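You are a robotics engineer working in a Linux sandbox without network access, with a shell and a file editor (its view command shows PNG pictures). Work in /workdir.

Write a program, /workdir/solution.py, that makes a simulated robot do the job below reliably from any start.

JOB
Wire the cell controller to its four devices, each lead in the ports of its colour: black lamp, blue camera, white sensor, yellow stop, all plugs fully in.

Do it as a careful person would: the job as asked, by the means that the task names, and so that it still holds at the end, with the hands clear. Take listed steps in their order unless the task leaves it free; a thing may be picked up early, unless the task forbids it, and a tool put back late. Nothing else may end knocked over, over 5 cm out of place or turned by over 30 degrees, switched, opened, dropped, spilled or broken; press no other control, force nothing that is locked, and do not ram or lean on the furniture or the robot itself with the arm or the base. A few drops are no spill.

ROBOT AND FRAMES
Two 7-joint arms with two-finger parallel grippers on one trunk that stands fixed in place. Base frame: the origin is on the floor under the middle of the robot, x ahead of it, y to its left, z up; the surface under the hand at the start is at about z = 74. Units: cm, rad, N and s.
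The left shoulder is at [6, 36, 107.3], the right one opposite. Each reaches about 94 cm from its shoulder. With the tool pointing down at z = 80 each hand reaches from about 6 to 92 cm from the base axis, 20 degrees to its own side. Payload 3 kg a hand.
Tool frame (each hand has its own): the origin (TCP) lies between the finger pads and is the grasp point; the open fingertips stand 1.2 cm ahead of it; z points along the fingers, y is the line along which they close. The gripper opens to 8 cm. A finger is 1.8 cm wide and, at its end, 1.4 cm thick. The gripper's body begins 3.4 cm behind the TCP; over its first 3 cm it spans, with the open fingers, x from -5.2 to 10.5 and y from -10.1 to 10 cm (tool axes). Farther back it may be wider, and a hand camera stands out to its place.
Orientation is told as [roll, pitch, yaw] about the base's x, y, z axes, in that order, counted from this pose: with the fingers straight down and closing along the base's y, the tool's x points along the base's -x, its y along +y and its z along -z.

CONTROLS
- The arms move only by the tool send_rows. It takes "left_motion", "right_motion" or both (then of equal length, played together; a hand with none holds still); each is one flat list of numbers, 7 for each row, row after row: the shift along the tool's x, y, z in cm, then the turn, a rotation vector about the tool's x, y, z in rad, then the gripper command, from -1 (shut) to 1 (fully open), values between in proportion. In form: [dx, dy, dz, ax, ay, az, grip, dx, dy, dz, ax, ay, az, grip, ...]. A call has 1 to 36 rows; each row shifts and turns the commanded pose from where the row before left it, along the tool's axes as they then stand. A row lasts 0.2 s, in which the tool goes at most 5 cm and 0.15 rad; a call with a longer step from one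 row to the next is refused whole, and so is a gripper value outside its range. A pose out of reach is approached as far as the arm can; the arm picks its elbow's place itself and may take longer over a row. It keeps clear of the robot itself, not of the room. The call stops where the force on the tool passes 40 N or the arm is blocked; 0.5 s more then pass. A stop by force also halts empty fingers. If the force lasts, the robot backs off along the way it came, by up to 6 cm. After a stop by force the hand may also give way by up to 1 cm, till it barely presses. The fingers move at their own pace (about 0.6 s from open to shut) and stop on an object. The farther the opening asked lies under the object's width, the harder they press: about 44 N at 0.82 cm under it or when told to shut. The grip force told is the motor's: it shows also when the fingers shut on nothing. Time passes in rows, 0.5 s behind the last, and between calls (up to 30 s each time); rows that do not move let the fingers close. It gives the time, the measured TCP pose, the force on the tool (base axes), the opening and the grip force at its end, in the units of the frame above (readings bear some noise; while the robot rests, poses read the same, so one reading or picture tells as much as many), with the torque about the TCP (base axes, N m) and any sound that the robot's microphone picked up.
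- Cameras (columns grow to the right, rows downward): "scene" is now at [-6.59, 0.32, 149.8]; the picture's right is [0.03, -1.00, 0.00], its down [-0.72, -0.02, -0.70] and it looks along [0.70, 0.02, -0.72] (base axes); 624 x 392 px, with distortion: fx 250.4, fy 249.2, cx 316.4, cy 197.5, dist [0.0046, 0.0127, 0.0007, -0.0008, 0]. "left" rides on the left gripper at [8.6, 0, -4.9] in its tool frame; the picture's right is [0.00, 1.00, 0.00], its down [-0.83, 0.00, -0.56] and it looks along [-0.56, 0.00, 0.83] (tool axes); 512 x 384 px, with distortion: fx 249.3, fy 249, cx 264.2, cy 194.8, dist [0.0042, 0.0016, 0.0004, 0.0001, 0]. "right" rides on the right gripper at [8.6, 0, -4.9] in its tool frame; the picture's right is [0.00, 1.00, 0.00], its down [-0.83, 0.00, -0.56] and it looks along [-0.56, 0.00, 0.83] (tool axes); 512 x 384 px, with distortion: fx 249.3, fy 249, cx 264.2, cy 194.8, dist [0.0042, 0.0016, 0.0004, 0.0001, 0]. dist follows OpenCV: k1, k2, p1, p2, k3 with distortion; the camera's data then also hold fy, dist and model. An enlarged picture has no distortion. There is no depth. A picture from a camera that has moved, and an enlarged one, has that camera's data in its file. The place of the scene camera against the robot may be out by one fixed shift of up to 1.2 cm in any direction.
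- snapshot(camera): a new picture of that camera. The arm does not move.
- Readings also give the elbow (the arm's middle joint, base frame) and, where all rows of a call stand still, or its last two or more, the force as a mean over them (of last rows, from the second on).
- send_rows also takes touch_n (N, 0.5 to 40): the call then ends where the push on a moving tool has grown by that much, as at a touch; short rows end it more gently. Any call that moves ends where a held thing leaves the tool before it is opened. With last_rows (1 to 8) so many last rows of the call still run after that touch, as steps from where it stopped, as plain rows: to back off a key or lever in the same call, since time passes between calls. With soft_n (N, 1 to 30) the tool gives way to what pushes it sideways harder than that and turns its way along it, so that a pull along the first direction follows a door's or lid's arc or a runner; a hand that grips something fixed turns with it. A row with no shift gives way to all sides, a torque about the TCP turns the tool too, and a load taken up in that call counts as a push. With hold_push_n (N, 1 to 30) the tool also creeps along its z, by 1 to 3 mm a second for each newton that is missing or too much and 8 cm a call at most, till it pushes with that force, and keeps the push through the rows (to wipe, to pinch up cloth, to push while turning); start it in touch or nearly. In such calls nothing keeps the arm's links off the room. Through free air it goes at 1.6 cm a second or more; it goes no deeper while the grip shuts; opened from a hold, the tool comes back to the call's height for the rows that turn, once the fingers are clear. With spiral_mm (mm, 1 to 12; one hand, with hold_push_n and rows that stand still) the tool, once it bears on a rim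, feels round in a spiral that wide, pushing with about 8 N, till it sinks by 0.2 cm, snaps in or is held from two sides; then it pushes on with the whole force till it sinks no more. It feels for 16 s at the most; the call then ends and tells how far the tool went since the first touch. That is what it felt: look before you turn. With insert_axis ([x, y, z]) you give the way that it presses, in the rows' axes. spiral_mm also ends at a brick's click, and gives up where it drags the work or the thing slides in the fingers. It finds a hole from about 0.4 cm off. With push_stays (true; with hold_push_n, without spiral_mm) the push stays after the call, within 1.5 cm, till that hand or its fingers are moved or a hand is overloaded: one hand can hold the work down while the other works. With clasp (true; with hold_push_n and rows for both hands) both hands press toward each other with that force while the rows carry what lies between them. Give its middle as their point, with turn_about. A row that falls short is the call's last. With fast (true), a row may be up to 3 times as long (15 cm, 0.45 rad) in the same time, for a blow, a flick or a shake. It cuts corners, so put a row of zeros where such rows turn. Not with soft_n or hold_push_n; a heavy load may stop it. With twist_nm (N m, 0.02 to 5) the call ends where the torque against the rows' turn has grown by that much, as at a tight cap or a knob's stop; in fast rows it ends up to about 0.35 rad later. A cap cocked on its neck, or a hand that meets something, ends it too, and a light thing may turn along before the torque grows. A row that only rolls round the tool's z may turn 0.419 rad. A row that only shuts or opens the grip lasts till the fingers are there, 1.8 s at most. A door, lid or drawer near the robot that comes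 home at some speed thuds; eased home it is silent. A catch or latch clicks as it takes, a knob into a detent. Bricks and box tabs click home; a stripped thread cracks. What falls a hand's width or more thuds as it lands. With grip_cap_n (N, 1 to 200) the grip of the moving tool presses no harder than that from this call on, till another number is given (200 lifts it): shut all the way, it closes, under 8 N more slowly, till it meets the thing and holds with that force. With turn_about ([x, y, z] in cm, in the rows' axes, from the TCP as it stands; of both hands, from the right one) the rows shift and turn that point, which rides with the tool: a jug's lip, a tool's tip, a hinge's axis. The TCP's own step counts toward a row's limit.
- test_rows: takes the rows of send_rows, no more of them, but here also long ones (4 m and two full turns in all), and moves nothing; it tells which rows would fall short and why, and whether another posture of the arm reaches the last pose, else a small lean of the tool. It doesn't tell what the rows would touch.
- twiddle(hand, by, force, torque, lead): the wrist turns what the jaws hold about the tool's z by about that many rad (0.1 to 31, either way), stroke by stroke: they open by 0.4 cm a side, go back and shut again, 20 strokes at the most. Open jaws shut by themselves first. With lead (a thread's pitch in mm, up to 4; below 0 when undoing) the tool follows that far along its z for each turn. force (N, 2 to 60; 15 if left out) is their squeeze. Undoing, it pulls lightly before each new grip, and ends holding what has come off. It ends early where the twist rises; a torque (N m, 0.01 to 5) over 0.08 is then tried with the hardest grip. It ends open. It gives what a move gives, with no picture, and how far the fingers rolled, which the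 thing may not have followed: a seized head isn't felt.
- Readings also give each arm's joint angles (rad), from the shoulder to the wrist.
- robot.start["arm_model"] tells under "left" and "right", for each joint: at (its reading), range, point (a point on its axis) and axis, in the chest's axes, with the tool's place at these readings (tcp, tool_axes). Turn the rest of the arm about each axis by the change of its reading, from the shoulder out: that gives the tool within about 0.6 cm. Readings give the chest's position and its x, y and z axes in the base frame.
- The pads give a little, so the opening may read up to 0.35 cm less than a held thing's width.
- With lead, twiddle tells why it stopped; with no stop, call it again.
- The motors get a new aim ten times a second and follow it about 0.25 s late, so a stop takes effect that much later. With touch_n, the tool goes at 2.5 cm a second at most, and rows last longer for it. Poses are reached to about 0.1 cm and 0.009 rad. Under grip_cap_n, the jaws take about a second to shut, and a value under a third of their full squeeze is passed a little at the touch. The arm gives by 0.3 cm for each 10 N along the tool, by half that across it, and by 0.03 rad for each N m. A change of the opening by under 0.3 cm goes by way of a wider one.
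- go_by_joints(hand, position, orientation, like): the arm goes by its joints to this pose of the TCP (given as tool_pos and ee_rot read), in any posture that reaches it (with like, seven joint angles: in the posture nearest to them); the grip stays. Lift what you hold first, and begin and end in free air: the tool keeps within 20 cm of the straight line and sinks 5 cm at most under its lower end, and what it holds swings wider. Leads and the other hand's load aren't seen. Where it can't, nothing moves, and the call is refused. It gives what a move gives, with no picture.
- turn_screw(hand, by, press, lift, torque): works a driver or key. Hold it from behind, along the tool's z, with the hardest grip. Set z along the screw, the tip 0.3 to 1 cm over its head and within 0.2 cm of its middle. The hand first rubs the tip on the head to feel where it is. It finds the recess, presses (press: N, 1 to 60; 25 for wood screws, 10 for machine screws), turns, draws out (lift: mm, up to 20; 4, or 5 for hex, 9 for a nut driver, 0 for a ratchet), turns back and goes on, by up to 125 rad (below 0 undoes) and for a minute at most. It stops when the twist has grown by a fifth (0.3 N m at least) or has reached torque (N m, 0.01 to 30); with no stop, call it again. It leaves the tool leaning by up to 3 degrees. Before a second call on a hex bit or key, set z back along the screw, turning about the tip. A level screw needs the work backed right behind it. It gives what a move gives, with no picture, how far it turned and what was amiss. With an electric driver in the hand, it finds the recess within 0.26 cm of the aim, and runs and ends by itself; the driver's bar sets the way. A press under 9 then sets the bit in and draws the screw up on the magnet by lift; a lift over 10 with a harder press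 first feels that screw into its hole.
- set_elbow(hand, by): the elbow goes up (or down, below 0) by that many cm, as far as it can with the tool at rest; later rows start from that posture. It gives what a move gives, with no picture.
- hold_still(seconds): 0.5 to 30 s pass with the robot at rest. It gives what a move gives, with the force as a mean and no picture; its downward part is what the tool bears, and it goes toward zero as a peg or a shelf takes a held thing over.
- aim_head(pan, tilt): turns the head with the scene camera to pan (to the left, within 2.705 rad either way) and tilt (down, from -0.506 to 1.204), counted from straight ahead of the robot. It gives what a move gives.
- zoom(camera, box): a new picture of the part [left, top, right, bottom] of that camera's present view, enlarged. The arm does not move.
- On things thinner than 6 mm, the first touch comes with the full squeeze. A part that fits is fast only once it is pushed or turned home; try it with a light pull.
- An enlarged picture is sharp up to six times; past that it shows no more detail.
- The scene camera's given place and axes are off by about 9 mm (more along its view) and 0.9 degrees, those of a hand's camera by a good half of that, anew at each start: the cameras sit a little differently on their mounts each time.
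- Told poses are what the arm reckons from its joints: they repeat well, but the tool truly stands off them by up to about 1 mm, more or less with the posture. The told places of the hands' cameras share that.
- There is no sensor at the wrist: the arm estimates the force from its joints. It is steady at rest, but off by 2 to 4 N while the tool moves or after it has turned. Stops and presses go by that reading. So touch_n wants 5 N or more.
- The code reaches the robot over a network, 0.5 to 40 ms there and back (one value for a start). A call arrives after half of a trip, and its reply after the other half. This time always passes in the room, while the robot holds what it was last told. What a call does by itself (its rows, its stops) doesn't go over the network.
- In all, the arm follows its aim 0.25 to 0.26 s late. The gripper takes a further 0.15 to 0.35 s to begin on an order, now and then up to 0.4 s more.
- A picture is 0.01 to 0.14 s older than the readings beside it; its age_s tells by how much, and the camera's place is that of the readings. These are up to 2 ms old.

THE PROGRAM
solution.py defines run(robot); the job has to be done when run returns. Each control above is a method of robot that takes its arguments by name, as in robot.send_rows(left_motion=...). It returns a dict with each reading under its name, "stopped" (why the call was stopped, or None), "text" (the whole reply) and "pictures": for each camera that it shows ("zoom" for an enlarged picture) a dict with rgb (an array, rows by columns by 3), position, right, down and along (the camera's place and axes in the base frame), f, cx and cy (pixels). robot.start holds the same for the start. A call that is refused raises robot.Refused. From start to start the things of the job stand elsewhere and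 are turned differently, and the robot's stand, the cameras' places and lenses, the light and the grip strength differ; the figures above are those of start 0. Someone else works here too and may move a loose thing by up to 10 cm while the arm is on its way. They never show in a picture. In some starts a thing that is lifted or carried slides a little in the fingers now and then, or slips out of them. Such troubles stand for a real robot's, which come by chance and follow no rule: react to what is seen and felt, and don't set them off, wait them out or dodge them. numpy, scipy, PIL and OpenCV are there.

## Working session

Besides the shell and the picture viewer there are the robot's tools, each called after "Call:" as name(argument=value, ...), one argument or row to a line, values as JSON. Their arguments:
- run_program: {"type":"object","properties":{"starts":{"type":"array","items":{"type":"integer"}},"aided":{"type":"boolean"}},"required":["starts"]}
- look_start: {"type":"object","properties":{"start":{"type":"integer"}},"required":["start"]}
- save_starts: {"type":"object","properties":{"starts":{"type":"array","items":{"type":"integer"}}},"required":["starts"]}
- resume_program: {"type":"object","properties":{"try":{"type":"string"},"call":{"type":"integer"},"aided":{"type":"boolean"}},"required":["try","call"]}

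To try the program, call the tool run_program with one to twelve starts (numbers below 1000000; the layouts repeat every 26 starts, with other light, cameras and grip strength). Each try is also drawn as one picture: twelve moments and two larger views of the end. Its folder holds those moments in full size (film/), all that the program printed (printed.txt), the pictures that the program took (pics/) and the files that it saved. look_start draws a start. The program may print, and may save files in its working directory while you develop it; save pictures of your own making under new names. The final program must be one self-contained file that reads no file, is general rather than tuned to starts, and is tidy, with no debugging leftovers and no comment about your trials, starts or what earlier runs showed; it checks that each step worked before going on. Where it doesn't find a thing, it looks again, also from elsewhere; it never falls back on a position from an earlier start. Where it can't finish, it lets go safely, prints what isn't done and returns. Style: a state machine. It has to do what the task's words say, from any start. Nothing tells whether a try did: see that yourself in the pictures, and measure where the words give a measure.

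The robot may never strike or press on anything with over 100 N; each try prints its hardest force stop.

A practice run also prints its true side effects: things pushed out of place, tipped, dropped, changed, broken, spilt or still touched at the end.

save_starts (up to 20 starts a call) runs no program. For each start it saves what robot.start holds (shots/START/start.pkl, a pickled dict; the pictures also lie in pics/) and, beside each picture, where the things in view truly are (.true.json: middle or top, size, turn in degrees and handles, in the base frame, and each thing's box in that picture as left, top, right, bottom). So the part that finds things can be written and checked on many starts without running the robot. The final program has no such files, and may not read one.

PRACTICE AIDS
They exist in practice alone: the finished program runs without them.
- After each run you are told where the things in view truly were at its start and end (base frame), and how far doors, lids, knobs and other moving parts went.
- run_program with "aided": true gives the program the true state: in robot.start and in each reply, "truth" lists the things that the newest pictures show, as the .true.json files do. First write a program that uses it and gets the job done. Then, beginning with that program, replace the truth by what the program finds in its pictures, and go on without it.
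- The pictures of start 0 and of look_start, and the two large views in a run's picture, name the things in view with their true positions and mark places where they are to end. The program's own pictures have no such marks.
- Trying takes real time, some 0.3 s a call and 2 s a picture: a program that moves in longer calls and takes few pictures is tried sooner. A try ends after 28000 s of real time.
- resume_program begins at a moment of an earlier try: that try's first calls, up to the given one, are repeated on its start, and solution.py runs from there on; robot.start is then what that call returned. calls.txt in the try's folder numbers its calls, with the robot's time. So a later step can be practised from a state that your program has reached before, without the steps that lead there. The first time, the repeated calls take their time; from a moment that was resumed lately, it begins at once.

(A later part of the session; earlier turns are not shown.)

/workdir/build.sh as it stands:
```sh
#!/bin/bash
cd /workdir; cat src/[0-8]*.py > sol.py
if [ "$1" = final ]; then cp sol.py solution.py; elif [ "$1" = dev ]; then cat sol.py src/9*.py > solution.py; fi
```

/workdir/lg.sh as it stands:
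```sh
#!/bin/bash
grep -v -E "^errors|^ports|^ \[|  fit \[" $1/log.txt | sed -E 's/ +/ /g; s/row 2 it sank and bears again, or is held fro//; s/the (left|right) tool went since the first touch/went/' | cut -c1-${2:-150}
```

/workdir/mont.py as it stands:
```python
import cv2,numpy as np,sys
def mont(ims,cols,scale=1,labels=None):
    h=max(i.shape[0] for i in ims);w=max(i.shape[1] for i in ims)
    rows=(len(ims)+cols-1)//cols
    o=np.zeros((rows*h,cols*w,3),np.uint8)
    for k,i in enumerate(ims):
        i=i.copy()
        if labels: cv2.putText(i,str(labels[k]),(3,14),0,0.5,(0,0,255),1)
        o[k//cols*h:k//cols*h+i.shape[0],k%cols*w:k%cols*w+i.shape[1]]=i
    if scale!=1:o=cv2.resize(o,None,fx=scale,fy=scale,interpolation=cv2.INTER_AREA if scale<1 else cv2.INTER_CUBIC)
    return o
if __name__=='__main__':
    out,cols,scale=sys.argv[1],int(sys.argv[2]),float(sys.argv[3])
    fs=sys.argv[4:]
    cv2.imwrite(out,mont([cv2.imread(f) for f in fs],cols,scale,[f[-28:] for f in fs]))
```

```bash
cd /workdir; cp -r src src_036; ./lg.sh runs/036_start410 170 | head -150; ls runs/036_start410 | head -120 | tr '\n' ' '
```

```text
#24 t=27 carry yellow right d=0.0 [ 51.55 -18.27 -1.43] -> [ 38.9 -19.37 -1.5 ] K<W B<W W<K 
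#41 t=57 carry yellow left d=0.0 [47.93 26.53 1.27] -> [38.88 28.33 1.5 ] K<W B<W W<K 
#57 t=80 carry^ black left d=0.0 [62.94 15.94 1.75] -> [45.38 36.23 1.5 ] K<W B<W W<K 
 #65 row 3 passed its limit at 40 N (the readings {'heard': 'thud'} [62.9, 15.07, 76.16] [-1.2, -0.2, 1.5]
!! carry: stopped in row 3 (left hand): the force on the tool passed its limit at 40 N (the readings are from after the stop); the commanded pose is now the measured one
#72 t=104 rake white right d=20.0 [73.62 -1.73 0. ] -> [60.95 -1.74 0. ] K<W B<KW W<K 
#80 t=119 carry^ black left d=0.0 shallow [65.14 16.14 0.98] -> [45.38 36.23 1.5 ] K<W B<KW W<K 
#97 t=156 carry white right d=5.5 [58.64 -6.05 1.16] -> [ 51.56 -14.58 -1.5 ] B<W 
#111 t=179 plug_in yellow right d=0.0 [ 38.75 -19.07 -1.47] -> [ 74.76 -29.94 0. ] K<W W<Y Y<W 
#136 t=221 carry^ white left d=4.0 [39.43 -6.49 -3.03] -> [45.15 32.94 1.5 ] K<W Y<W 
#159 t=268 plug_in yellow right d=0.0 [41.35 -1.47 1.88] -> [74.75 -3.09 0. ] K<W 
#184 t=310 carry^ black right d=0.0 [ 48.35 -10.47 -1.57] -> [ 45.41 -36.37 -1.5 ] K<W B<Y 
#208 t=352 carry black right d=0.0 [ 45.96 -37.47 -1.38] -> [ 38.91 -33.37 -1.5 ] B<Y 
#231 t=381 carry black left d=4.0 [41.99 5.35 0.58] -> [38.66 11.94 1.5 ] B<Y 
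#253 t=411 carry^ white right d=0.0 [45.74 10.93 -1.44] -> [ 45.41 -36.37 -1.5 ] B<Y 
#270 t=444 carry white left d=0.0 [49.34 5.93 0.99] -> [45.39 15.23 1.5 ] K<W B<Y 
#287 t=471 carry white left d=0.0 [45.74 15.93 1.43] -> [45.39 17.93 1.5 ] B<Y 
#304 t=494 carry white left d=0.0 [45.94 18.53 1.44] -> [45.38 20.73 1.5 ] B<Y 
#320 t=516 carry white left d=0.0 [45.73 21.53 1.44] -> [45.38 23.53 1.5 ] B<Y 
#336 t=537 carry white right d=0.0 [ 45.16 -22.27 -1.5 ] -> [ 45.41 -24.47 -1.5 ] B<Y 
#352 t=558 carry white right d=0.0 [ 45.96 -25.47 -1.57] -> [ 45.41 -28.27 -1.5 ] B<Y 
#368 t=579 carry white right d=0.0 [ 45.96 -29.27 -1.5 ] -> [ 45.41 -31.87 -1.5 ] B<Y 
#384 t=600 carry^ blue left d=11.5 [65.79 22.71 1.31] -> [52.62 25.46 1.5 ] B<Y 
#400 t=636 plug_in blue left d=0.0 [61.53 31.74 0.16] -> [74.73 19.92 0. ] 
 gap 1.35 z 75.66
#410 tip_over
#417 t=664 plug_in blue left d=0.0 [55.13 29.13 -0.78] -> [74.73 19.92 0. ] K<B W<B 
 gap 1.35 z 75.69
#427 tip_over
#434 t=696 carry blue right d=0.0 shallow [47.14 4.73 -1.03] -> [ 53.4 -19.37 -1.5 ] W<B 
 gap 1.35 z 76.13
#450 t=720 plug_in blue left d=0.0 [56.53 25.94 0.85] -> [74.73 19.92 0. ] 
 gap 1.35 z 75.72
 no reach left hand: row 5, 6 (row 5: joint 1, 5 at its end ; short by 3.4 cm and 0.192 rad; another 
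#461 tip_over
#468 t=748 plug_in blue left d=0.0 [ 53.35 -17.47 -1.62] -> [74.74 8.6 0. ] 
 gap 1.35 z 75.67
#478 tip_over
#485 t=779 carry blue left d=0.0 [56.13 26.54 0.81] -> [53.38 25.84 1.5 ] 
 gap 1.35 z 75.65
#502 t=806 carry blue right d=9.0 [ 56.7 -11.27 -1.64] -> [ 52.81 -14.19 -1.5 ] 
#517 t=828 plug_in blue left d=0.0 [54.53 22.93 1.01] -> [74.73 19.92 0. ] 
 gap 1.35 z 75.69
#527 tip_over
#534 t=862 plug_in blue left d=0.0 [54.93 21.73 0.44] -> [74.73 19.92 0. ] 
 gap 1.35 z 75.73
#544 tip_over
#551 t=890 plug_in blue left d=0.0 [ 50.75 -18.07 -1.36] -> [74.74 8.6 0. ] W<B 
 gap 1.35 z 75.71
#561 tip_over
#568 t=920 plug_in blue left d=0.0 [ 49.35 -19.07 -1.37] -> [74.74 8.6 0. ] W<B 
 gap 1.35 z 75.67
#578 tip_over
#585 t=950 carry blue right d=0.0 [ 50.75 -19.47 -1.28] -> [ 53.41 -26.87 -1.5 ] W<B 
 gap 1.35 z 75.68
#602 t=978 plug_in blue left d=0.0 [52.54 18.13 0.96] -> [74.73 19.92 0. ] W<B 
 gap 1.35 z 75.73
#612 tip_over
#619 t=1012 carry blue right d=0.0 [ 49.55 -21.47 -0.69] -> [ 54.4 -20.77 -1.5 ] W<B 
#636 t=1040 carry blue left d=4.0 [49.27 15.53 0. ] -> [54.15 23.24 1.5 ] W<B 
#650 t=1061 plug_in blue left d=0.0 [56.13 26.34 1.11] -> [74.73 19.92 0. ] 
 gap 1.35 z 75.6
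#660 tip_over
#667 t=1090 plug_in blue left d=0.0 [52.33 28.13 1.1 ] -> [74.73 19.92 0. ] 
 gap 1.35 z 75.69
#677 tip_over
#684 t=1124 plug_in blue left d=0.0 [ 54.15 -16.67 -1.15] -> [74.74 8.6 0. ] W<B 
 gap 1.35 z 75.67
#694 tip_over
#700 t=1152 plug_in blue left d=0.0 [52.73 25.73 0.42] -> [74.73 19.92 0. ] W<B 
 gap 1.35 z 75.67
#710 tip_over
#717 t=1184 plug_in blue left d=0.0 [48.15 -8.47 -0.58] -> [74.74 8.6 0. ] K<B W<B 
#734 t=1213 plug_in blue left d=0.0 [50.13 24.93 0.33] -> [74.73 19.92 0. ] K<B W<B 
 gap 1.35 z 75.76
#744 tip_over
#750 t=1238 plug_in blue left d=0.0 [48.93 31.93 0.4 ] -> [74.73 19.92 0. ] 
 gap 1.35 z 75.7
 no reach left hand: row 3, 4, 5, 6 (row 3: the arm would meet the robot's body; short by 0.0 cm and 0.506 rad; another pos
#761 tip_over
#768 t=1266 plug_in blue left d=0.0 [48.93 37.33 0.14] -> [74.73 19.92 0. ] 
 gap 1.35 z 75.69
 no reach left hand: row 3, 4, 5 (row 3: joint 3, 6 at its end ; short by 0.1 cm and 0.244 rad; anoth
 no reach left hand: row 3, 4, 5 (row 3: joint 5, 6 at its end ; short by 0.1 cm and 0.227 rad; anoth
!! tip_over: the blue lead can't be turned over here
#787 t=1289 plug_in blue left d=0.0 [48.93 37.13 0.07] -> [74.73 19.92 0. ] 
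 gap 1.35 z 75.79
 no reach left hand: row 3, 4, 5 (row 3: joint 6, 7 at its end ; short by 0.1 cm and 0.279 rad; anoth
 no reach left hand: row 3, 4, 5 (row 3: joint 6, 7 at its end ; short by 0.1 cm and 0.279 rad; anoth
!! tip_over: the blue lead can't be turned over here
#806 t=1313 carry blue left d=0.0 [48.93 37.13 0.07] -> [62.93 45.92 1.73] 
 gap 1.35 z 75.71
#823 t=1345 plug_in blue left d=0.0 [66.72 46.74 0.18] -> [74.73 19.92 0. ] 
 gap 1.35 z 75.71
 #832 None {'heard': 'pop'} [54.68, 46.56, 86.28] [1.3, 2.1, 0.0]
#834 tip_over
#841 t=1377 carry black left d=4.0 [45.12 10.3 0.83] -> [38.66 13.24 1.5 ] 
!! Not done: these plugs are not fully in: white, white, blue, blue, black, black.
023_map.pkl 023_state.pkl 026_hover.pkl 040_map.pkl 040_state.pkl 043_hover.pkl 056_map.pkl 056_state.pkl 059_hover.pkl 071_map.pkl 071_state.pkl 079_map.pkl 079_state.pkl 082_hover.pkl 096_map.pkl 096_state.pkl 110_map.pkl 110_state.pkl 113_hover.pkl 128_map.pkl 135_map.pkl 135_state.pkl 151_map.pkl 158_map.pkl 158_state.pkl 161_hover.pkl 176_map.pkl 183_map.pkl 183_state.pkl 186_hover.pkl 200_map.pkl 207_map.pkl 207_state.pkl 210_hover.pkl 223_map.pkl 230_map.pkl 230_state.pkl 245_map.pkl 252_map.pkl 252_state.pkl 255_hover.pkl 269_map.pkl 269_state.pkl 272_hover.pkl 286_map.pkl 286_state.pkl 289_hover.pkl 303_map.pkl 303_state.pkl 306_hover.pkl 319_map.pkl 319_state.pkl 322_hover.pkl 335_map.pkl 335_state.pkl 338_hover.pkl 351_map.pkl 351_state.pkl 354_hover.pkl 367_map.pkl 367_state.pkl 370_hover.pkl 383_map.pkl 383_state.pkl 399_map.pkl 399_state.pkl 402_hover.pkl 416_map.pkl 416_state.pkl 419_hover.pkl 433_map.pkl 433_state.pkl 436_hover.pkl 449_map.pkl 449_state.pkl 452_hover.pkl 467_map.pkl 467_state.pkl 470_hover.pkl 484_map.pkl 484_state.pkl 487_hover.pkl 501_map.pkl 501_state.pkl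 516_map.pkl 516_state.pkl 519_hover.pkl 533_map.pkl 533_state.pkl 536_hover.pkl 550_map.pkl 550_state.pkl 553_hover.pkl 567_map.pkl 567_state.pkl 570_hover.pkl 584_map.pkl 584_state.pkl 587_hover.pkl 601_map.pkl 601_state.pkl 604_hover.pkl 618_map.pkl 618_state.pkl 621_hover.pkl 635_map.pkl 635_state.pkl 649_map.pkl 649_state.pkl 652_hover.pkl 666_map.pkl 666_state.pkl 669_hover.pkl 683_map.pkl 683_state.pkl 686_hover.pkl 699_map.pkl 699_state.pkl 702_hover.pkl 716_map.pkl 
```

```bash
cd /workdir && cat src/00_head.py src/50_arms.py src/90_debug.py
```

```text
"""Wires the cell controller to its lamp, camera, sensor and stop button.

The job runs as a state machine (class Job). It finds the eight ports and
calibrates the cameras on them, lays the leads out clear of the place where
their loops will hang, plugs them in, one plug at a time, and at last presses
every plug home. The table is surveyed anew after every step, so a lead that has
slipped or was moved is taken up again where it lies. Units: cm, rad, N.
"""
from collections import Counter
from contextlib import suppress
from dataclasses import dataclass, replace
from itertools import chain, combinations, product

import cv2
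import numpy as np
from scipy import ndimage
from scipy.optimize import least_squares, minimize
from scipy.sparse import coo_matrix
from scipy.sparse.csgraph import dijkstra
from scipy.spatial import cKDTree
from scipy.spatial.transform import Rotation

HANDS = {"left": 1, "right": -1}
COLOURS = ("black", "blue", "white", "yellow")
BRIGHT_PORTS = 6            # all but the black ones
UP = np.array([0.0, 0.0, 1.0])
TABLE_Z = 74.0

# Sizes of the parts.
PLUG_HALF = np.array([1.5, 0.85, 0.7])
BOOT_LENGTH = 1.0
TIP_LENGTH = {"black": 1.0, "blue": 1.3, "white": 0.9, "yellow": 3.0}
ROUND_TIPS = ("black", "yellow")
CABLE_RADIUS = 0.28
LEAD_LENGTH = 48.0          # between the middles of the two plug bodies
PORT_HEIGHT = 4.0
LABEL_HALF = (1.6, 1.4)

# The table: depths count from the devices' front, sides from their middle.
MAP_DEPTH = 49.0            # the part that is searched for leads
MAP_SIDE = 55.0
WORK_SIDE = 41.0            # the part on which leads are laid down
LINE_STEP = 0.5             # between the points of a lead's line
LOOP_DEPTH = 21.0           # a plugged-in lead hangs out this far
LANES = (-38.0, -31.5, -25.0)   # depths at which leads wait for their turn
LANE_LEEWAY = 2.2

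# How long to keep trying: calibrations, steps in all, moves of one lead and presses on one plug.
MOST_CALIBRATIONS = 3
MOST_STEPS = 80
MOST_MOVES = 10
MOST_PRESSES = 6

# The hands.
GRIP_PITCH = -0.42          # leaning back keeps the hand off the devices
GRIP_OFFSET = np.array([-0.7, 0.0, 1.0])    # from the plug's middle, in its axes
OPENING = 3.0
FINGER_HALF_WIDTH = 0.9
FINGER_THICKNESS = 1.4
FINGER_TIP = 1.2
HOVER = 8.0
SAG = 0.13                  # the hand is aimed this much higher at a port
PUSH = 20                   # the force that seats a plug
TWIST = 0.8                 # a roll and a yaw of this much turn a lead over by a quarter

# The arms.
SHOULDER = np.array([6.0, 36.0])
WRIST_LENGTH = 20.7
WRIST_RANGE = (-4.0, 2.45)  # a hand's outward yaw, counted from its arm's direction
PLAIN_POSTURE = [0.0, -0.3, 0.0, 2.3, 0.0, 0.9, 0.0]

# What the gap between the fingers reads when they hold a cable or a plug.
CABLE_GAPS = (0.25, 0.7)
PLUG_GAPS = (1.15, 2.2)
FLAT_PLUG_GAPS = (1.47, 1.8)


# ---------------------------------------------------------------- arms

class Setback(Exception):
    """A step did not go as it should."""


class FellShort(Setback):
    """An arm could not follow its rows to the end."""


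def between(start, end, count):
    return [Pose.of(numbers) for numbers in np.linspace(start.numbers, end.numbers, count + 1)[1:]]


def row_count(start, end, step, swing):
    change = end.numbers - start.numbers
    return int(np.ceil(max(np.linalg.norm(change[:3]) / step, np.abs(change[3:]).sum() / swing, 1)))


def rows_along(poses, opening):
    """The flat list of numbers that takes a hand from the first pose through the others."""
    rows = []
    for start, end in zip(poses, poses[1:]):
        rows += [*((end.position - start.position) @ start.tool_axes),
                 *Rotation.from_matrix(start.tool_axes.T @ end.tool_axes).as_rotvec(), opening / 4 - 1]
    return [float(number) for number in rows]


class Arms:
    """The robot's controls in terms of poses. Rows count from the aim, so that is kept track of."""

    def __init__(self, robot):
        self.robot, self.readings = robot, robot.start
        self.aim = {hand: Pose(np.zeros(3)) for hand in HANDS}
        self.aim = {hand: self.pose(hand) for hand in HANDS}
        self.opening = {hand: 8.0 for hand in HANDS}
        self.errors = {camera: np.zeros(6) for camera in (*HANDS, "scene")}
        self.first_views = {camera: View.of(robot.start["pictures"].get(camera)
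                                            or robot.snapshot(camera=camera)["pictures"][camera])
                            for camera in self.errors}
        self.first_poses = dict(self.aim)

    def pose(self, hand):
        yaw, roll, pitch = Rotation.from_euler("xyz", self.readings[f"{hand}_ee_rot"]).as_euler("ZXY")
        near = self.aim[hand].yaw
        return Pose(np.array(self.readings[f"{hand}_tool_pos"], float), near + wrap(yaw - near), pitch, roll)

    def gap(self, hand):
        return self.readings[f"{hand}_finger_gap"]

    def gap_within(self, hand, limits):
        return limits[0] < self.gap(hand) < limits[1]

    def holds(self, hand):
        return self.gap(hand) > self.opening[hand] + 0.08

    def play(self, paths, **options):
        """Takes the hands through their poses, one a row; tells whether they got to the end."""
        for first in range(0, len(next(iter(paths.values()))), 36):
            parts = {hand: path[first:first + 36] for hand, path in paths.items()}
            self.send(parts, **options)
            if not self.readings["stopped"] and not all(map(self.arrived, paths)):
                self.send({hand: part[-1:] * 3 for hand, part in parts.items()})
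            if self.readings["stopped"] or not all(map(self.arrived, paths)):
                self.aim.update({hand: self.pose(hand) for hand in paths})
                return False
        return True

    def send(self, paths, **options):
        motions = {f"{hand}_motion": rows_along([self.aim[hand]] + path, self.opening[hand])
                   for hand, path in paths.items()}
        self.readings = self.robot.send_rows(**motions, **options)
        self.aim.update({hand: path[-1] for hand, path in paths.items()})

    def is_at(self, hand, pose):
        return np.allclose(self.aim[hand].numbers, pose.numbers)

    def is_wound(self, hand):
        """Whether the shoulder or the forearm has wound toward its stop, as they do over many moves."""
        angles = np.abs(self.readings[f"{hand}_joint angles"])
        return max(angles[0], angles[2], 2 * angles[4]) > 0.6

    def go_by_joints(self, hand, pose):
        """Takes a hand that is in free air to the pose, with the arm in a plain posture."""
        orientation = Rotation.from_matrix(pose.frame).as_euler("xyz")
        self.readings = self.robot.go_by_joints(hand=hand, position=pose.position.tolist(),
                                                orientation=orientation.tolist(), like=PLAIN_POSTURE)
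        self.aim[hand] = pose
        if not self.arrived(hand):
            self.aim[hand] = self.pose(hand)
            raise self.setback()

    def setback(self):
        stopped = self.readings["stopped"]
        return Setback(stopped) if stopped else FellShort("an arm fell short of its aim")

    def feel_in(self, hand, way):
        """Pushes the held plug that way, feeling round for the hole; tells whether it snapped in."""
        self.send({hand: [self.aim[hand]] * 2}, hold_push_n=PUSH, spiral_mm=7,
                  insert_axis=(way @ self.aim[hand].tool_axes).tolist())
        self.aim[hand] = self.pose(hand)
        return self.snapped()

    def push_in(self, hand, way):
        """Pushes the held plug straight on till it bears; tells whether it snapped in."""
        self.try_move(hand, self.aim[hand].shifted(2.5 * way), step=0.1, touch_n=PUSH)
        return self.snapped()

    def snapped(self):
        return "snap" in str(self.readings.get("heard"))

    def arrived(self, hand):
        miss = np.abs(self.pose(hand).numbers - self.aim[hand].numbers)
        return miss[:3].max() < 1.4 and miss[3:].max() < 0.06

    def path(self, hand, poses, step=4.0, swing=0.14):
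        poses = [self.aim[hand], *poses]
        return [pose for start, end in zip(poses, poses[1:])
                for pose in between(start, end, row_count(start, end, step, swing))]

    def try_move(self, hand, *poses, step=4.0, **options):
        return self.play({hand: self.path(hand, poses, step)}, **options)

    def move(self, hand, *poses, step=4.0, **options):
        if not self.try_move(hand, *poses, step=step, **options):
            raise self.setback()

    def approach(self, hand, pose, way):
        """Comes to the pose along that way, making up on the last stretch for the arm's friction."""
        near = pose.shifted(-0.6 * way)
        self.move(hand, pose.shifted(-1.5 * way), near, step=1.0, touch_n=15)
        self.move(hand, pose.shifted(near.position - self.pose(hand).position), step=0.3, touch_n=15)

    def move_both(self, poses):
        count = max(len(self.path(hand, [pose])) for hand, pose in poses.items())
        if not self.play({hand: between(self.aim[hand], pose, count) + [pose] * 2 for hand, pose in poses.items()}):
            raise self.setback()

    def set_opening(self, hand, opening, **options):
        self.opening[hand] = opening
        self.play({hand: [self.aim[hand]] * 3}, **options)

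    def grip_plug(self, hand):
        """Meets the plug gently and then holds it hard; tells whether a plug is between the fingers."""
        for force in (10, 200):
            self.set_opening(hand, 0.0, grip_cap_n=force)
        return self.gap_within(hand, PLUG_GAPS)

    def grip_cable(self, hand):
        self.set_opening(hand, 0.2)
        return self.gap_within(hand, CABLE_GAPS)

    def reaches(self, hand, *poses):
        rows = rows_along([self.aim[hand]] + self.path(hand, poses, 30.0, 0.8), OPENING)
        try:
            return "fall short" not in self.robot.test_rows(**{f"{hand}_motion": rows})["text"]
        except self.robot.Refused:
            return False

    def mount(self, hand):
        """The place and axes of a hand's camera in the hand's frame."""
        view, pose = self.first_views[hand], self.first_poses[hand]
        return (view.position - pose.position) @ pose.frame, view.axes @ pose.frame

    def move_cameras(self, poses):
        """Takes the hands' cameras to the places of these poses, with the hands at their angles."""
        self.move_both({hand: replace(pose, position=pose.points(-self.mount(hand)[0]))
                        for hand, pose in poses.items()})

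    def snapshot(self, camera):
        return View.of(self.robot.snapshot(camera=camera)["pictures"][camera]).corrected(self.errors[camera])

    def zoom(self, camera, points):
        """An enlarged view of as much of the points' surroundings as the camera has in sight."""
        view = self.first_views[camera]
        if camera in HANDS:
            (place, axes), pose = self.mount(camera), self.pose(camera)
            view = replace(view, position=pose.points(place), axes=axes @ pose.frame.T)
        size = np.array(view.rgb.shape[1::-1])
        pixels = view.corrected(self.errors[camera]).project(points).reshape(-1, 2)
        half = size / 2 * min((np.ptp(pixels, axis=0) / size).max(), 1)
        middle = np.clip((pixels.min(0) + pixels.max(0)) / 2, half, size - half)
        reply = self.robot.zoom(camera=camera, box=[float(edge) for edge in (*(middle - half), *(middle + half))])
        return View.of(reply["pictures"]["zoom"]).corrected(self.errors[camera])


# ======== development only
import pickle, time, re
np.set_printoptions(precision=2, suppress=True, linewidth=200)
class Spy:
    def __init__(s, robot):
        s._r = robot; s.start = robot.start; s.Refused = robot.Refused; s.truth = robot.start.get('truth'); s.n = 0; s.t = 0
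    def __getattr__(s, name):
        f = getattr(s._r, name)
        def g(**k):
            r = f(**k); s.n += 1
            if r.get('pictures'): s.truth = r.get('truth')
            s.t = r.get('time', s.t)
            if name == 'go_by_joints': LOG('  fit [ unwind', JOB.arms.readings[k['hand'] + '_joint angles'], r[k['hand'] + '_joint angles'], r['time'] - JOB.arms.readings['time'], r['stopped'])
            if name == 'test_rows' and 'short' in r['text']: LOG('     no reach', r['text'][:130].replace(' would fall short', '').replace('(1 is at the shoulder)', ''))
            if name == 'send_rows' and (r.get('stopped') or r.get('heard') or 'hold_push_n' in k) and not ('hold_push_n' in k and (r.get('heard') == 'snap' or not JOB.step)) and not (k.get('touch_n') in (10, 20) and 'as much as was asked' in str(r.get('stopped'))):
                h = 'left' if 'left_motion' in k else 'right'
                ex = {a: v for a, v in r.items() if not a.startswith(('left_', 'right_', 'chest', 'head')) and not a.startswith(('left ', 'right ', 'stop')) and a not in ('text', 'time', 'stopped', 'truth', 'pictures')}
                LOG('     #%d' % s.n, re.sub(r'stopped in |\(\w+ hand\): |the force on the tool ', '', str(r.get('stopped')))[:45], ex, r[h + '_tool_pos'], r[h + '_force'])
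            return r
        return g
_log = open('log.txt', 'w')
def LOG(*a):
    _log.write(' '.join(map(str, a)) + '\n'); _log.flush()
_print = print
def print(*a): LOG('!!', *a); _print(*[str(x)[:100] for x in a])
def true_plug(colour, near):
    c = [t for t in (SPY.truth or []) if t['name'] == colour + ' plug']
    if not c: return None
    t = min(c, key=lambda t: np.linalg.norm(t['centre'] - near))
    return t
def small(v): return dict(v.__dict__, rgb=v.rgb.astype(np.uint8))
def dump(name, **k): pickle.dump(dict(k, truth=SPY.truth), open('%03d_%s.pkl' % (SPY.n, name), 'wb'))
COL = {'black': (255, 0, 255), 'blue': (0, 255, 255), 'white': (255, 0, 0), 'yellow': (0, 160, 0)}
_TM = TableMap
class TableMap(_TM):
    def __init__(s, views, row):
        super().__init__(views, row); global LASTMAP; LASTMAP = s
        dump('map', views=[small(v) for v in views], row=(row.origin, row.yaw), ports=[p.__dict__ for p in JOB.ports])
def draw_map(job, step):
    m = LASTMAP; im = np.ascontiguousarray(np.clip(m.rgb[::-1, ::-1], 0, 255).astype(np.uint8))
    def P(p):
        d, s, _ = m.row.local(p); return (int(round((m.side.max() - s) / m.PIXEL)), int(round((m.depth.max() - d) / m.PIXEL)))
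    for l in job.leads:
        for p in l.line[::4]: cv2.circle(im, P(p), 0, COL[l.colour], 1)
    if step:
        a, b = step.hold.pose.position, step.poses[-1].position
        cv2.circle(im, P(a), 9, (255, 0, 0), 1); cv2.arrowedLine(im, P(a), P(b), (255, 0, 0), 1, tipLength=.06)
    cv2.putText(im, '#%d %s' % (SPY.n, '%s %s %s %.0f' % (step.state, step.hold.lead.colour, step.hand, step.hold.distance) if step else 'end'), (3, im.shape[0] - 5), 0, .5, (160, 0, 0), 1)
    cv2.imwrite('map%03d.png' % SPY.n, im[..., ::-1])
_fit = fit_plug
def fit_plug(view, colour, guess):
    t = time.process_time(); p = _fit(view, colour, guess)
    dump('hover', view=small(view), colour=colour, guess=guess.numbers, fit=p and p.numbers)
    tr = true_plug(colour, guess.position); e = ''
    if tr and p:
        y = np.radians(tr['yaw'] + 90); e = 'err %s' % np.r_[(p.position - tr['centre'] + heading(y) * (TIP_LENGTH[colour] - 1) / 2) @ turn('z', y), wrap(p.yaw - y)]
    LOG('     fit', p and p.numbers, 'moved', p and (p.numbers - guess.numbers)[[0, 1, 3]], e, '%.1fs' % (time.process_time() - t))
    return p
def spy_push(name):
    f = getattr(Arms, name)
    def g(s, h, way):
        t = SPY.t; r = f(s, h, way)
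        port = JOB.step.port if JOB.step else max(JOB.to_press(), key=lambda port: port.position[1])
        off = s.pose(h).position - home_pose(port, JOB.row).position
        usual = np.abs(off).max() < .45 and (r and name == 'feel_in' or not JOB.step)
        LOG('     fit [' * bool(usual), '    %s' % name, ('SNAP' if r else 'NO SNAP' if JOB.step else 'press'), off, s.gap(h), s.readings[h + '_force'], '%.0fs' % (SPY.t - t))
        return r
    setattr(Arms, name, g)
spy_push('feel_in'); spy_push('push_in')
_arr = Arms.arrived
def arrived(s, h):
    r = _arr(s, h)
    if not r: LOG('     #%d miss' % SPY.n, s.pose(h).numbers - s.aim[h].numbers, s.readings[h + '_joint angles'], re.findall(r'joint [\d, ]+ at its end', s.readings['text']))
    return r
Arms.arrived = arrived
_so = Arms.set_opening
def set_opening(s, h, o, **k):
    _so(s, h, o, **k)
    if o < 1 and k.get('grip_cap_n') != 10 and not (1.56 < s.gap(h) < 1.69 or .33 < s.gap(h) < .45 and o): LOG('     gap', s.gap(h), 'z', s.pose(h).position[2])
Arms.set_opening = set_opening
def wrapstate(name):
    f = getattr(Job, name)
    def g(s):
        r = f(s)
        if name == 'choose_step':
            st = s.step if r.__name__ in ('rake', 'take_hold') else None
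            draw_map(s, st)
            if st: LOG('#%d t=%.0f' % (SPY.n, SPY.t), st.state + '^' * (len(st.poses) > 2), st.hold.lead.colour, st.hand, 'd=%.1f' % st.hold.distance, 'shallow' * st.hold.shallow, st.hold.pose.numbers[[0, 1, 3]], '->', st.poses[-1].numbers[[0, 1, 3]], ' '.join('%s<%s' % (l.colour[2], ''.join(c.colour[2] for c in s.leads if l.lies_under(c))) for l in s.leads if any(map(l.lies_under, s.leads)) and l.loose_ends).translate(str.maketrans('auil', 'KBWY')), '' if len(s.leads) == 4 else 'ONLY %s' % [l.colour for l in s.leads])
        if name == 'calibrate_head':
            LOG('errors', s.arms.errors); LOG('ports', np.array(sorted([p.position for p in s.ports], key=lambda p: p[1])).T)
        if name in ('tip_over',): LOG('#%d' % SPY.n, name)
        if name == 'survey':
            pickle.dump(dict(errors=s.arms.errors, ports=[p.__dict__ for p in s.ports], n=SPY.n), open('%03d_state.pkl' % SPY.n, 'wb'))
        return r
    g.__name__ = name; setattr(Job, name, g)
for n in ('choose_step', 'calibrate_head', 'survey', 'press_home', 'tip_over'): wrapstate(n)
RESUME = None
MOST_STEPS = 48
def run(robot):
    global SPY, JOB
    SPY = Spy(robot); JOB = Job(SPY)
    if RESUME:
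        JOB.arms.errors = {k: np.array(v) for k, v in RESUME['errors'].items()}
        JOB.ports = [Port(**dict(p, position=np.array(p['position']))) for p in RESUME['ports']]
        JOB.row = row_through([p.position for p in JOB.ports]); JOB.find_ports = JOB.let_go
    JOB.run()
    _print('steps', len(JOB.history), 'setbacks', JOB.tries['setback'])
```

```bash
cd /workdir && python3 mont.py v/a.png 5 0.56 $(ls runs/036_start410/map*.png | sed -n '11,35p') && cat src/40_plugs.py src/30_survey.py
```

```text
# ---------------------------------------------------------------- plugs

def plug_outline_parts():
    """Corner points of the plug's convex parts: its body, with the edges broken, and its boot."""
    signs = np.array(list(product((-1, 1), repeat=3)))
    body = np.concatenate([signs * (PLUG_HALF - 0.01 - 0.12 * (1 - axis)) for axis in np.eye(3)])
    around = np.linspace(0, 2 * np.pi, 12, endpoint=False)
    boot = np.array([(x, radius * np.cos(a), radius * np.sin(a)) for a in around
                     for x, radius in ((-PLUG_HALF[0], 0.55), (-PLUG_HALF[0] - BOOT_LENGTH, 0.35))])
    return body, boot


PLUG_PARTS = plug_outline_parts()


def plug_mask(view, plug):
    mask = np.zeros(view.rgb.shape[:2], np.uint8)
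    for part in PLUG_PARTS:
        hull = cv2.convexHull(np.round(16 * view.project(plug.points(part))).astype(np.int32))
        cv2.fillConvexPoly(mask, hull, 1, shift=4)
    return mask


def fit_plug(view, colour, guess):
    """The pose of a plug that lies near the guess, from its outline, or None if it isn't there."""
    around = guess.position + np.stack(np.meshgrid(np.arange(-4, 4, 0.2), np.arange(-4, 4, 0.2), [-0.7]), -1)[:, :, 0]
    table = np.median(view.sample(around)[view.shows(around)], axis=0)
    likeness = colour_evidence(cv2.GaussianBlur(view.rgb, (0, 0), 1.0), table, close=True)
    others = np.max([value for name, value in likeness.items() if name != colour], axis=0)
    evidence = likeness[colour] - 0.5 + 0.4 * others * (1 - likeness[colour])

    def moved(change):
        return Pose(guess.position + (change[0], change[1], 0), guess.yaw + change[2])

    def cost(change):
        mask = plug_mask(view, moved(change))
        return -cv2.mean(evidence, mask)[0] * cv2.countNonZero(mask)

    shifts = np.arange(-1.5, 1.6, 0.5)
    change = np.array(min(product(shifts, shifts, [0.0]), key=cost))
    for size in (0.3, 0.1):
        change = minimize(cost, change, method="Nelder-Mead",
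                          options={"initial_simplex": change + size * np.eye(4, 3), "xatol": 0.004, "fatol": 2.0}).x
    return moved(change) if cv2.mean(evidence, plug_mask(view, moved(change)))[0] > 0.15 else None


# ---------------------------------------------------------------- leads

def head_camera_error(views, row, ports):
    """The head camera's mounting error, from the ports that its views show, or None."""
    error = np.zeros(6)
    for leeway in (5.0, 0.6):
        sightings = [sight_ports(view.corrected(error), row, ports, leeway) for view in views]
        if len({index for seen in sightings for index, _, _ in seen}) < 4:
            return None

        def cost(x):
            parts = [(view.corrected(x).project(ports[index].position) - pixel) / sigma
                     for view, seen in zip(views, sightings) for index, pixel, sigma in seen]
            return np.concatenate(parts + [x / [0.5, 0.5, 0.9, 0.012, 0.012, 0.012]])

        error = least_squares(cost, error, x_scale="jac", loss="soft_l1", f_scale=2.0).x
    return error


def ramp(value, low, high):
    return np.clip((value - low) / (high - low), 0, 1)


def colour_evidence(rgb, table_rgb, close=False):
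    """For each lead colour, how much each pixel looks like it (0 to 1), judged against the table."""
    red, _, blue = np.moveaxis(np.log((rgb + 6) / (table_rgb + 6)), -1, 0).astype(np.float32)
    coolness = blue - red
    beside = cv2.dilate(coolness, np.ones((3, 3), np.uint8))
    if close:
        white = ramp(coolness, 0.03, 0.14) * ramp(red, -0.75, -0.5)
        black = ramp(3 * coolness - red, 0.95, 1.35) * ramp(red, -0.3, -0.5)
    else:
        white = ramp(coolness, 0.08, 0.24) * ramp(red, -0.4, -0.15)
        black = ramp(coolness - red, 0.5, 0.9) * ramp(blue, -0.2, -0.45)
    return {"blue": ramp(coolness, 0.5, 1.0) * ramp(blue, -0.9, -0.6),
            "yellow": ramp(coolness, -0.25, -0.9) * ramp(red, -1.1, -0.8),
            "white": white * ramp(beside, 0.9, 0.7),
            "black": black * ramp(np.abs(coolness), 1.0, 0.75)}


def table_colour(rgb, on_table, blur):
    """The colour that the bare table has at each pixel, soft shadows included."""
    usual = np.median(rgb[on_table][::7], axis=0)
    bare = on_table & (sum(colour_evidence(rgb, usual).values()) < 0.5)
    bare = cv2.erode(bare.astype(np.float32), np.ones((5, 5), np.uint8))[..., None]
    return ((cv2.GaussianBlur(rgb * bare, (0, 0), blur) + 0.002 * usual)
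            / (cv2.GaussianBlur(bare, (0, 0), blur)[..., None] + 0.002))


@dataclass(eq=False)
class Lead:
    """A lead as it lies: its line from the middle of one plug to that of the other."""
    colour: str
    line: np.ndarray
    ports: list          # for either end, the port that it is in, or None
    hidden: dict         # for each other colour, the points at which that shows instead
    whole: bool = True   # if not, the line stops short of the second plug

    @property
    def length(self):
        return LEAD_LENGTH if self.whole else min(LINE_STEP * len(self.line), LEAD_LENGTH)

    def from_end(self, end):
        return self.line[::-1] if end else self.line

    def yaws(self, end):
        """Along the line from that end: the way that points toward it, without jumps."""
        way = -ndimage.gaussian_filter1d(np.gradient(self.from_end(end), axis=0), 1.0 / LINE_STEP, axis=0)
        return np.unwrap(np.arctan2(way[:, 1], way[:, 0]))

    def plug(self, end):
        return Pose(at_height(self.from_end(end)[0], TABLE_Z + PLUG_HALF[2]), wrap(self.yaws(end)[0]))

    def lies_under(self, other):
        return other is not self and (cKDTree(other.line).query(self.hidden[other.colour])[0] < 1.2).any()

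    def end_alongside(self, other):
        """The end that points the same way as the other lead's first end, where the two run together."""
        gaps, nearest = cKDTree(other.line).query(self.line)
        return int(np.cos(self.yaws(0) - other.yaws(0)[nearest])[gaps < 1.5].sum() < 0)

    @property
    def loose_ends(self):
        return [end for end, port in enumerate(self.ports) if port is None]


class TableMap:
    """The table in front of the devices as seen from above, put together from several views."""
    PIXEL = 0.2

    def __init__(self, views, row):
        self.row = row
        self.depth, self.side = np.meshgrid(np.arange(-MAP_DEPTH, 1.0, self.PIXEL),
                                            np.arange(-MAP_SIDE, MAP_SIDE, self.PIXEL), indexing="ij")
        self.points = row.point(self.depth, self.side, 0.5)
        self.rgb = np.zeros(self.points.shape, np.float32)
        inside = np.zeros(self.depth.shape)
        for view in views:
            pixels = view.project(self.points)
            margin = np.minimum(pixels, np.array(view.rgb.shape[1::-1]) - 1 - pixels).min(-1)
            self.rgb[margin > inside] = view.sample(self.points)[margin > inside]
            inside = np.maximum(inside, margin)
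        self.seen = inside > 0
        on_table = self.seen & (self.depth < -0.6)
        evidence = colour_evidence(self.rgb, table_colour(self.rgb, on_table, 15))
        self.evidence = {colour: value * (self.seen if colour in ("white", "blue") else on_table)
                         for colour, value in evidence.items()}

    def plugs(self, colour):
        """The cells of blobs of that colour and of a plug body's size, the plainest first."""
        radius = self.PIXEL * np.hypot(*np.mgrid[-18:19, -18:19])
        disc, ring = radius < 1.45, (radius > 2.6) & (radius < 3.6)
        blob = disc / disc.sum() - ring / ring.sum()
        cover = cv2.filter2D(self.evidence[colour], -1, blob, borderType=cv2.BORDER_CONSTANT)
        cover, cells = cv2.GaussianBlur(cover, (0, 0), 1.5), []
        while len(cells) < 5 and cover.max() > 0.38:
            cells.append(np.unravel_index(cover.argmax(), cover.shape))
            cover[np.linalg.norm(self.points - self.points[cells[-1]], axis=-1) < 2.5] = 0
        return cells

    def cable_at(self, port):
        """The cell where a cable of its colour comes out from in front of the port, or None."""
        near = (np.abs(self.side - self.row.side(port.position)) < 3) & (np.abs(self.depth + 2) < 0.7)
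        strip = cv2.blur(self.evidence[port.colour], (1, 7)) * near
        return np.unravel_index(strip.argmax(), strip.shape) if strip.max() > 0.5 else None

    def ways_to(self, colour, cell):
        """For every cell, the cost and next cell of the best way there, along that colour or under other leads."""
        own = cv2.GaussianBlur(self.evidence[colour], (0, 0), 1.0)
        cost = (1 / (own + 0.15 * np.max(list(self.evidence.values()), axis=0) + 0.02)).ravel()
        index = np.arange(own.size).reshape(own.shape)
        steps = [(index[:, :-1], index[:, 1:], 1.0), (index[:-1], index[1:], 1.0),
                 (index[:-1, :-1], index[1:, 1:], 1.4), (index[:-1, 1:], index[1:, :-1], 1.4)]
        here, there, length = (np.concatenate([np.broadcast_to(step[k], step[0].shape).ravel() for step in steps])
                               for k in range(3))
        graph = coo_matrix((length * (cost[here] + cost[there]), (here, there)), shape=(own.size,) * 2)
        return dijkstra(graph.tocsr(), directed=False, indices=index[cell], return_predecessors=True)

    def trace(self, colour, first, last):
        _, onward = self.ways_to(colour, last)
        way = [np.ravel_multi_index(first, self.depth.shape)]
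        while onward[way[-1]] >= 0:
            way.append(onward[way[-1]])
        return np.unravel_index(way, self.depth.shape)

    def lead(self, colour, filled):
        """The lead of that colour, given the ports that it is in, or None where it isn't seen whole."""
        for plugs in combinations(self.plugs(colour), 2 - len(filled)):
            lead = self.lead_between(colour, filled, [self.cable_at(port) for port in filled] + list(plugs))
            if lead:
                return lead
        return None

    def part_of_lead(self, colour, filled):
        """As much of a lead as can be followed from one end, where its other plug doesn't show."""
        for cell in filter(None, [self.cable_at(port) for port in filled] or self.plugs(colour)):
            cost = self.ways_to(colour, cell)[0].reshape(self.depth.shape)
            gain = np.linalg.norm(self.points - self.points[cell], axis=-1) - cost / 40
            lead = self.lead_between(colour, filled, [cell, np.unravel_index(gain.argmax(), gain.shape)], 25)
            if lead:
                return replace(lead, whole=False)
        return None

    def lead_between(self, colour, filled, ends, leeway=10):
        cells = self.trace(colour, *ends)
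        points = self.points[cells]
        points[1:-1] = ndimage.gaussian_filter1d(points, 2.0, axis=0, mode="nearest")[1:-1]
        run = np.concatenate([[0], np.cumsum(np.linalg.norm(np.diff(points, axis=0), axis=1))])
        bare = sum(self.evidence.values())[cells] < 0.2
        if abs(run[-1] - LEAD_LENGTH) > leeway or self.evidence[colour][cells].mean() < 0.4 or bare.mean() > 0.1:
            return None
        stations = np.linspace(0, run[-1], int(round(run[-1] / LINE_STEP)) + 1)
        line = np.stack([np.interp(stations, run, values) for values in points.T], -1)
        stiff = int((PLUG_HALF[0] + BOOT_LENGTH) / LINE_STEP) + 2
        for part in (line[:stiff], line[-stiff:]):
            part[:] = np.linspace(part[0], part[-1], stiff)
        hidden = self.evidence[colour][cells] < 0.25
        places = {other: points[hidden & (self.evidence[other][cells] > 0.5)] for other in COLOURS if other != colour}
        return Lead(colour, line, list(filled) + [None] * (2 - len(filled)), places)
```

View /workdir/v/a.png

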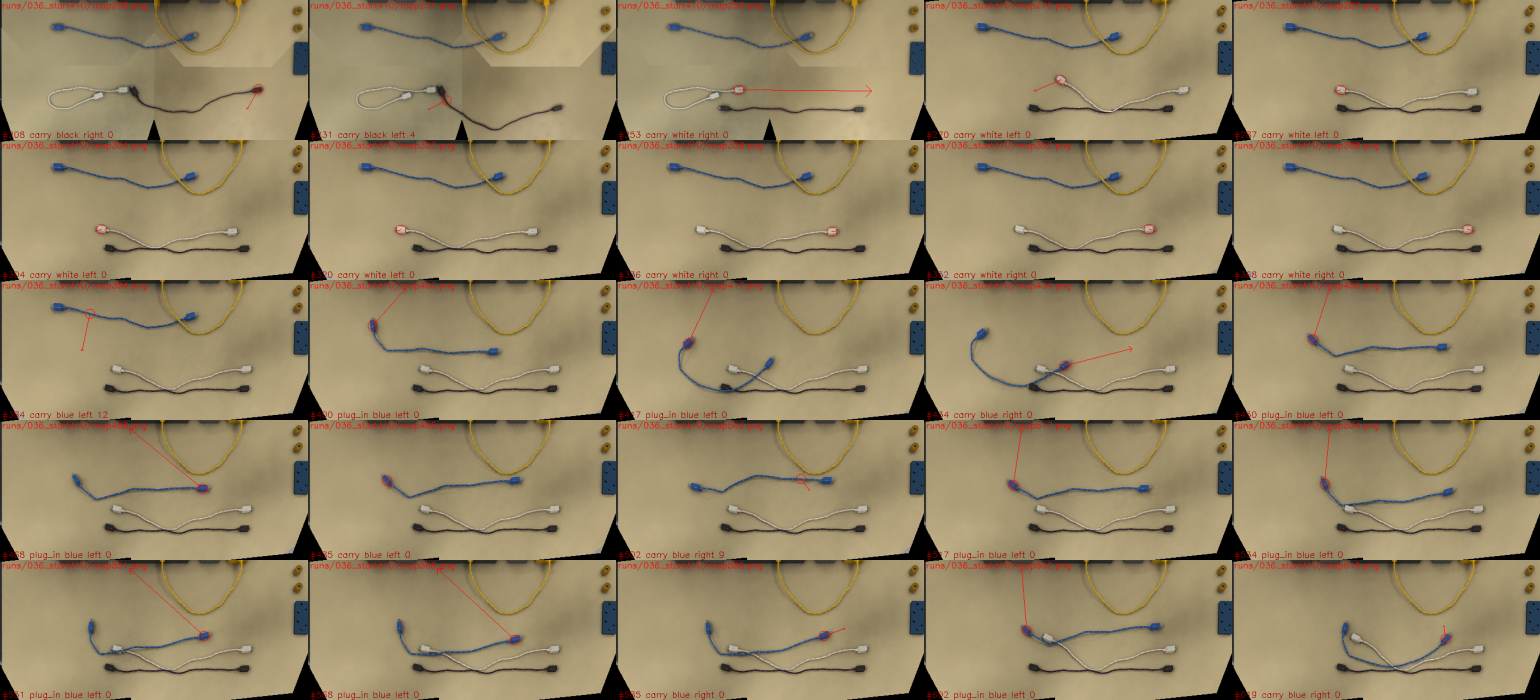

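```bash
cd /workdir; python3 mont.py v/a.png 4 0.7 $(ls runs/036_start410/map*.png | sed -n '1,12p')
```

```text
(no output)
```

View /workdir/v/a.png

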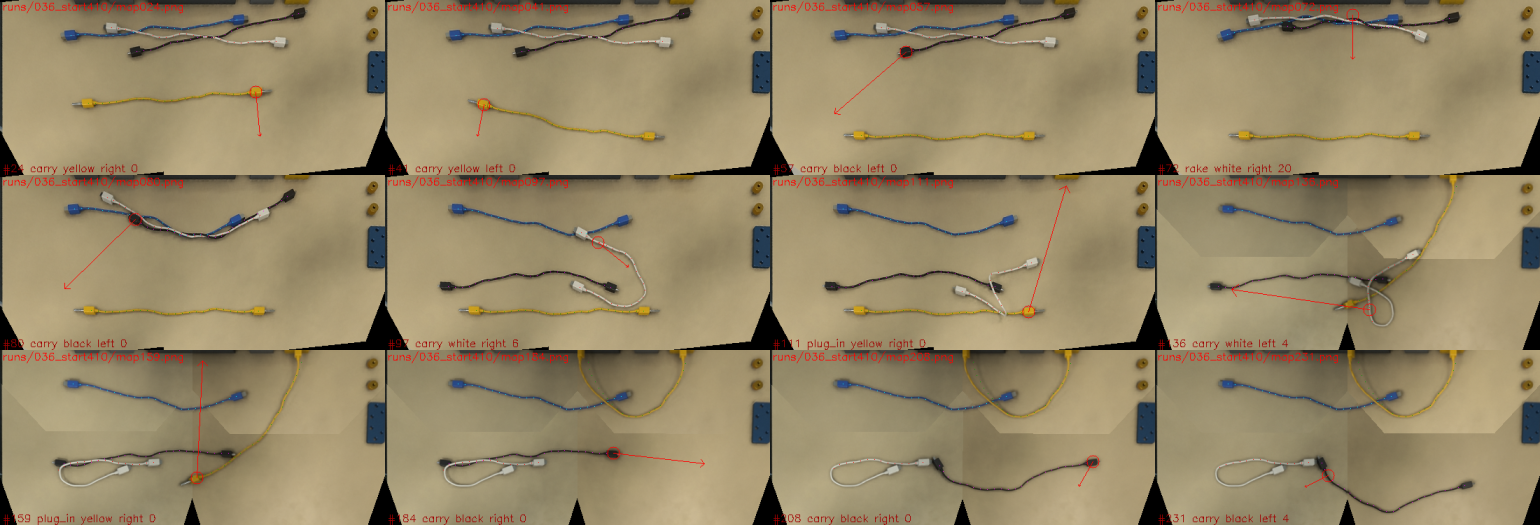

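```bash
cd /workdir && for r in runs/024_* runs/033_* runs/035_* runs/036_*; do s=${r##*start}; echo "$r L$((s%26)) lifts: $(grep -h 'carry\^' $r/log.txt | awk '{printf "%s:%s ", substr($4,1,3), $6}') edge: $(grep -c 'gap 1\.3' $r/log.txt) tip: $(grep -c '^#.* tip_over' $r/log.txt) steps $(grep -c '^#.* t=' $r/log.txt)"; done | sed 's/runs\///; s/d=//g'; cat rs.py
```

```text
024_start59 L7 lifts:  edge: 0 tip: 0 steps 17
024_start60 L8 lifts:  edge: 0 tip: 0 steps 14
024_start62 L10 lifts:  edge: 0 tip: 0 steps 16
024_start63 L11 lifts:  edge: 0 tip: 0 steps 17
024_start65 L13 lifts: bla:0.0  edge: 0 tip: 0 steps 17
024_start70 L18 lifts:  edge: 0 tip: 0 steps 16
024_start72 L20 lifts: bla:0.0 whi:0.0 whi:0.0 whi:0.0  edge: 0 tip: 0 steps 18
024_start73 L21 lifts:  edge: 0 tip: 0 steps 18
024_start74 L22 lifts:  edge: 0 tip: 0 steps 17
024_start75 L23 lifts:  edge: 3 tip: 0 steps 18
024_start76 L24 lifts:  edge: 0 tip: 0 steps 14
024_start77 L25 lifts:  edge: 0 tip: 0 steps 17
033_start183 L1 lifts:  edge: 0 tip: 0 steps 18
033_start184 L2 lifts:  edge: 0 tip: 0 steps 14
033_start185 L3 lifts:  edge: 0 tip: 0 steps 17
033_start186 L4 lifts:  edge: 0 tip: 0 steps 16
033_start191 L9 lifts:  edge: 0 tip: 0 steps 14
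033_start195 L13 lifts: bla:0.0  edge: 0 tip: 0 steps 15
033_start198 L16 lifts:  edge: 0 tip: 0 steps 15
033_start199 L17 lifts:  edge: 0 tip: 0 steps 18
033_start201 L19 lifts:  edge: 4 tip: 0 steps 17
033_start202 L20 lifts: bla:0.0 bla:8.0 whi:0.0 bla:0.0 whi:0.0  edge: 0 tip: 0 steps 25
033_start203 L21 lifts:  edge: 0 tip: 0 steps 18
033_start205 L23 lifts:  edge: 0 tip: 0 steps 16
035_start228 L20 lifts: bla:0.0 bla:0.0  edge: 0 tip: 0 steps 16
035_start254 L20 lifts: bla:0.0  edge: 0 tip: 0 steps 21
035_start280 L20 lifts: bla:0.0 whi:4.0  edge: 0 tip: 0 steps 34
035_start306 L20 lifts: bla:0.0 whi:0.0  edge: 0 tip: 0 steps 18
035_start332 L20 lifts: bla:0.0 whi:0.0  edge: 0 tip: 0 steps 26
035_start358 L20 lifts: bla:0.0 whi:0.0 bla:0.0  edge: 0 tip: 0 steps 20
036_start391 L1 lifts:  edge: 0 tip: 0 steps 17
036_start392 L2 lifts:  edge: 0 tip: 0 steps 13
036_start393 L3 lifts:  edge: 0 tip: 0 steps 17
036_start394 L4 lifts:  edge: 0 tip: 0 steps 16
036_start399 L9 lifts:  edge: 0 tip: 0 steps 15
036_start403 L13 lifts: bla:0.0  edge: 0 tip: 0 steps 15
036_start406 L16 lifts:  edge: 0 tip: 0 steps 15
036_start407 L17 lifts:  edge: 0 tip: 0 steps 18
036_start409 L19 lifts:  edge: 0 tip: 0 steps 17
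036_start410 L20 lifts: bla:0.0 bla:0.0 whi:4.0 bla:0.0 whi:0.0 blu:11.5  edge: 22 tip: 16 steps 48
036_start411 L21 lifts:  edge: 0 tip: 0 steps 18
036_start413 L23 lifts:  edge: 0 tip: 0 steps 15
import sys,pickle,glob,re,os
run,call,steps=sys.argv[1],int(sys.argv[2]),sys.argv[3]
os.system('./build.sh dev')
d=pickle.load(open('runs/%s/%03d_state.pkl'%(run,call),'rb'))
R=dict(errors={k:v.tolist() for k,v in d['errors'].items()},ports=[dict(p,position=p['position'].tolist(),filled=bool(p['filled']),pressed=False) for p in d['ports']])
s=open('solution.py').read().replace('RESUME = None','RESUME = %r'%R)
s=re.sub(r'MOST_STEPS = \d+\ndef run','MOST_STEPS = %s\ndef run'%steps,s);open('solution.py','w').write(s)
```

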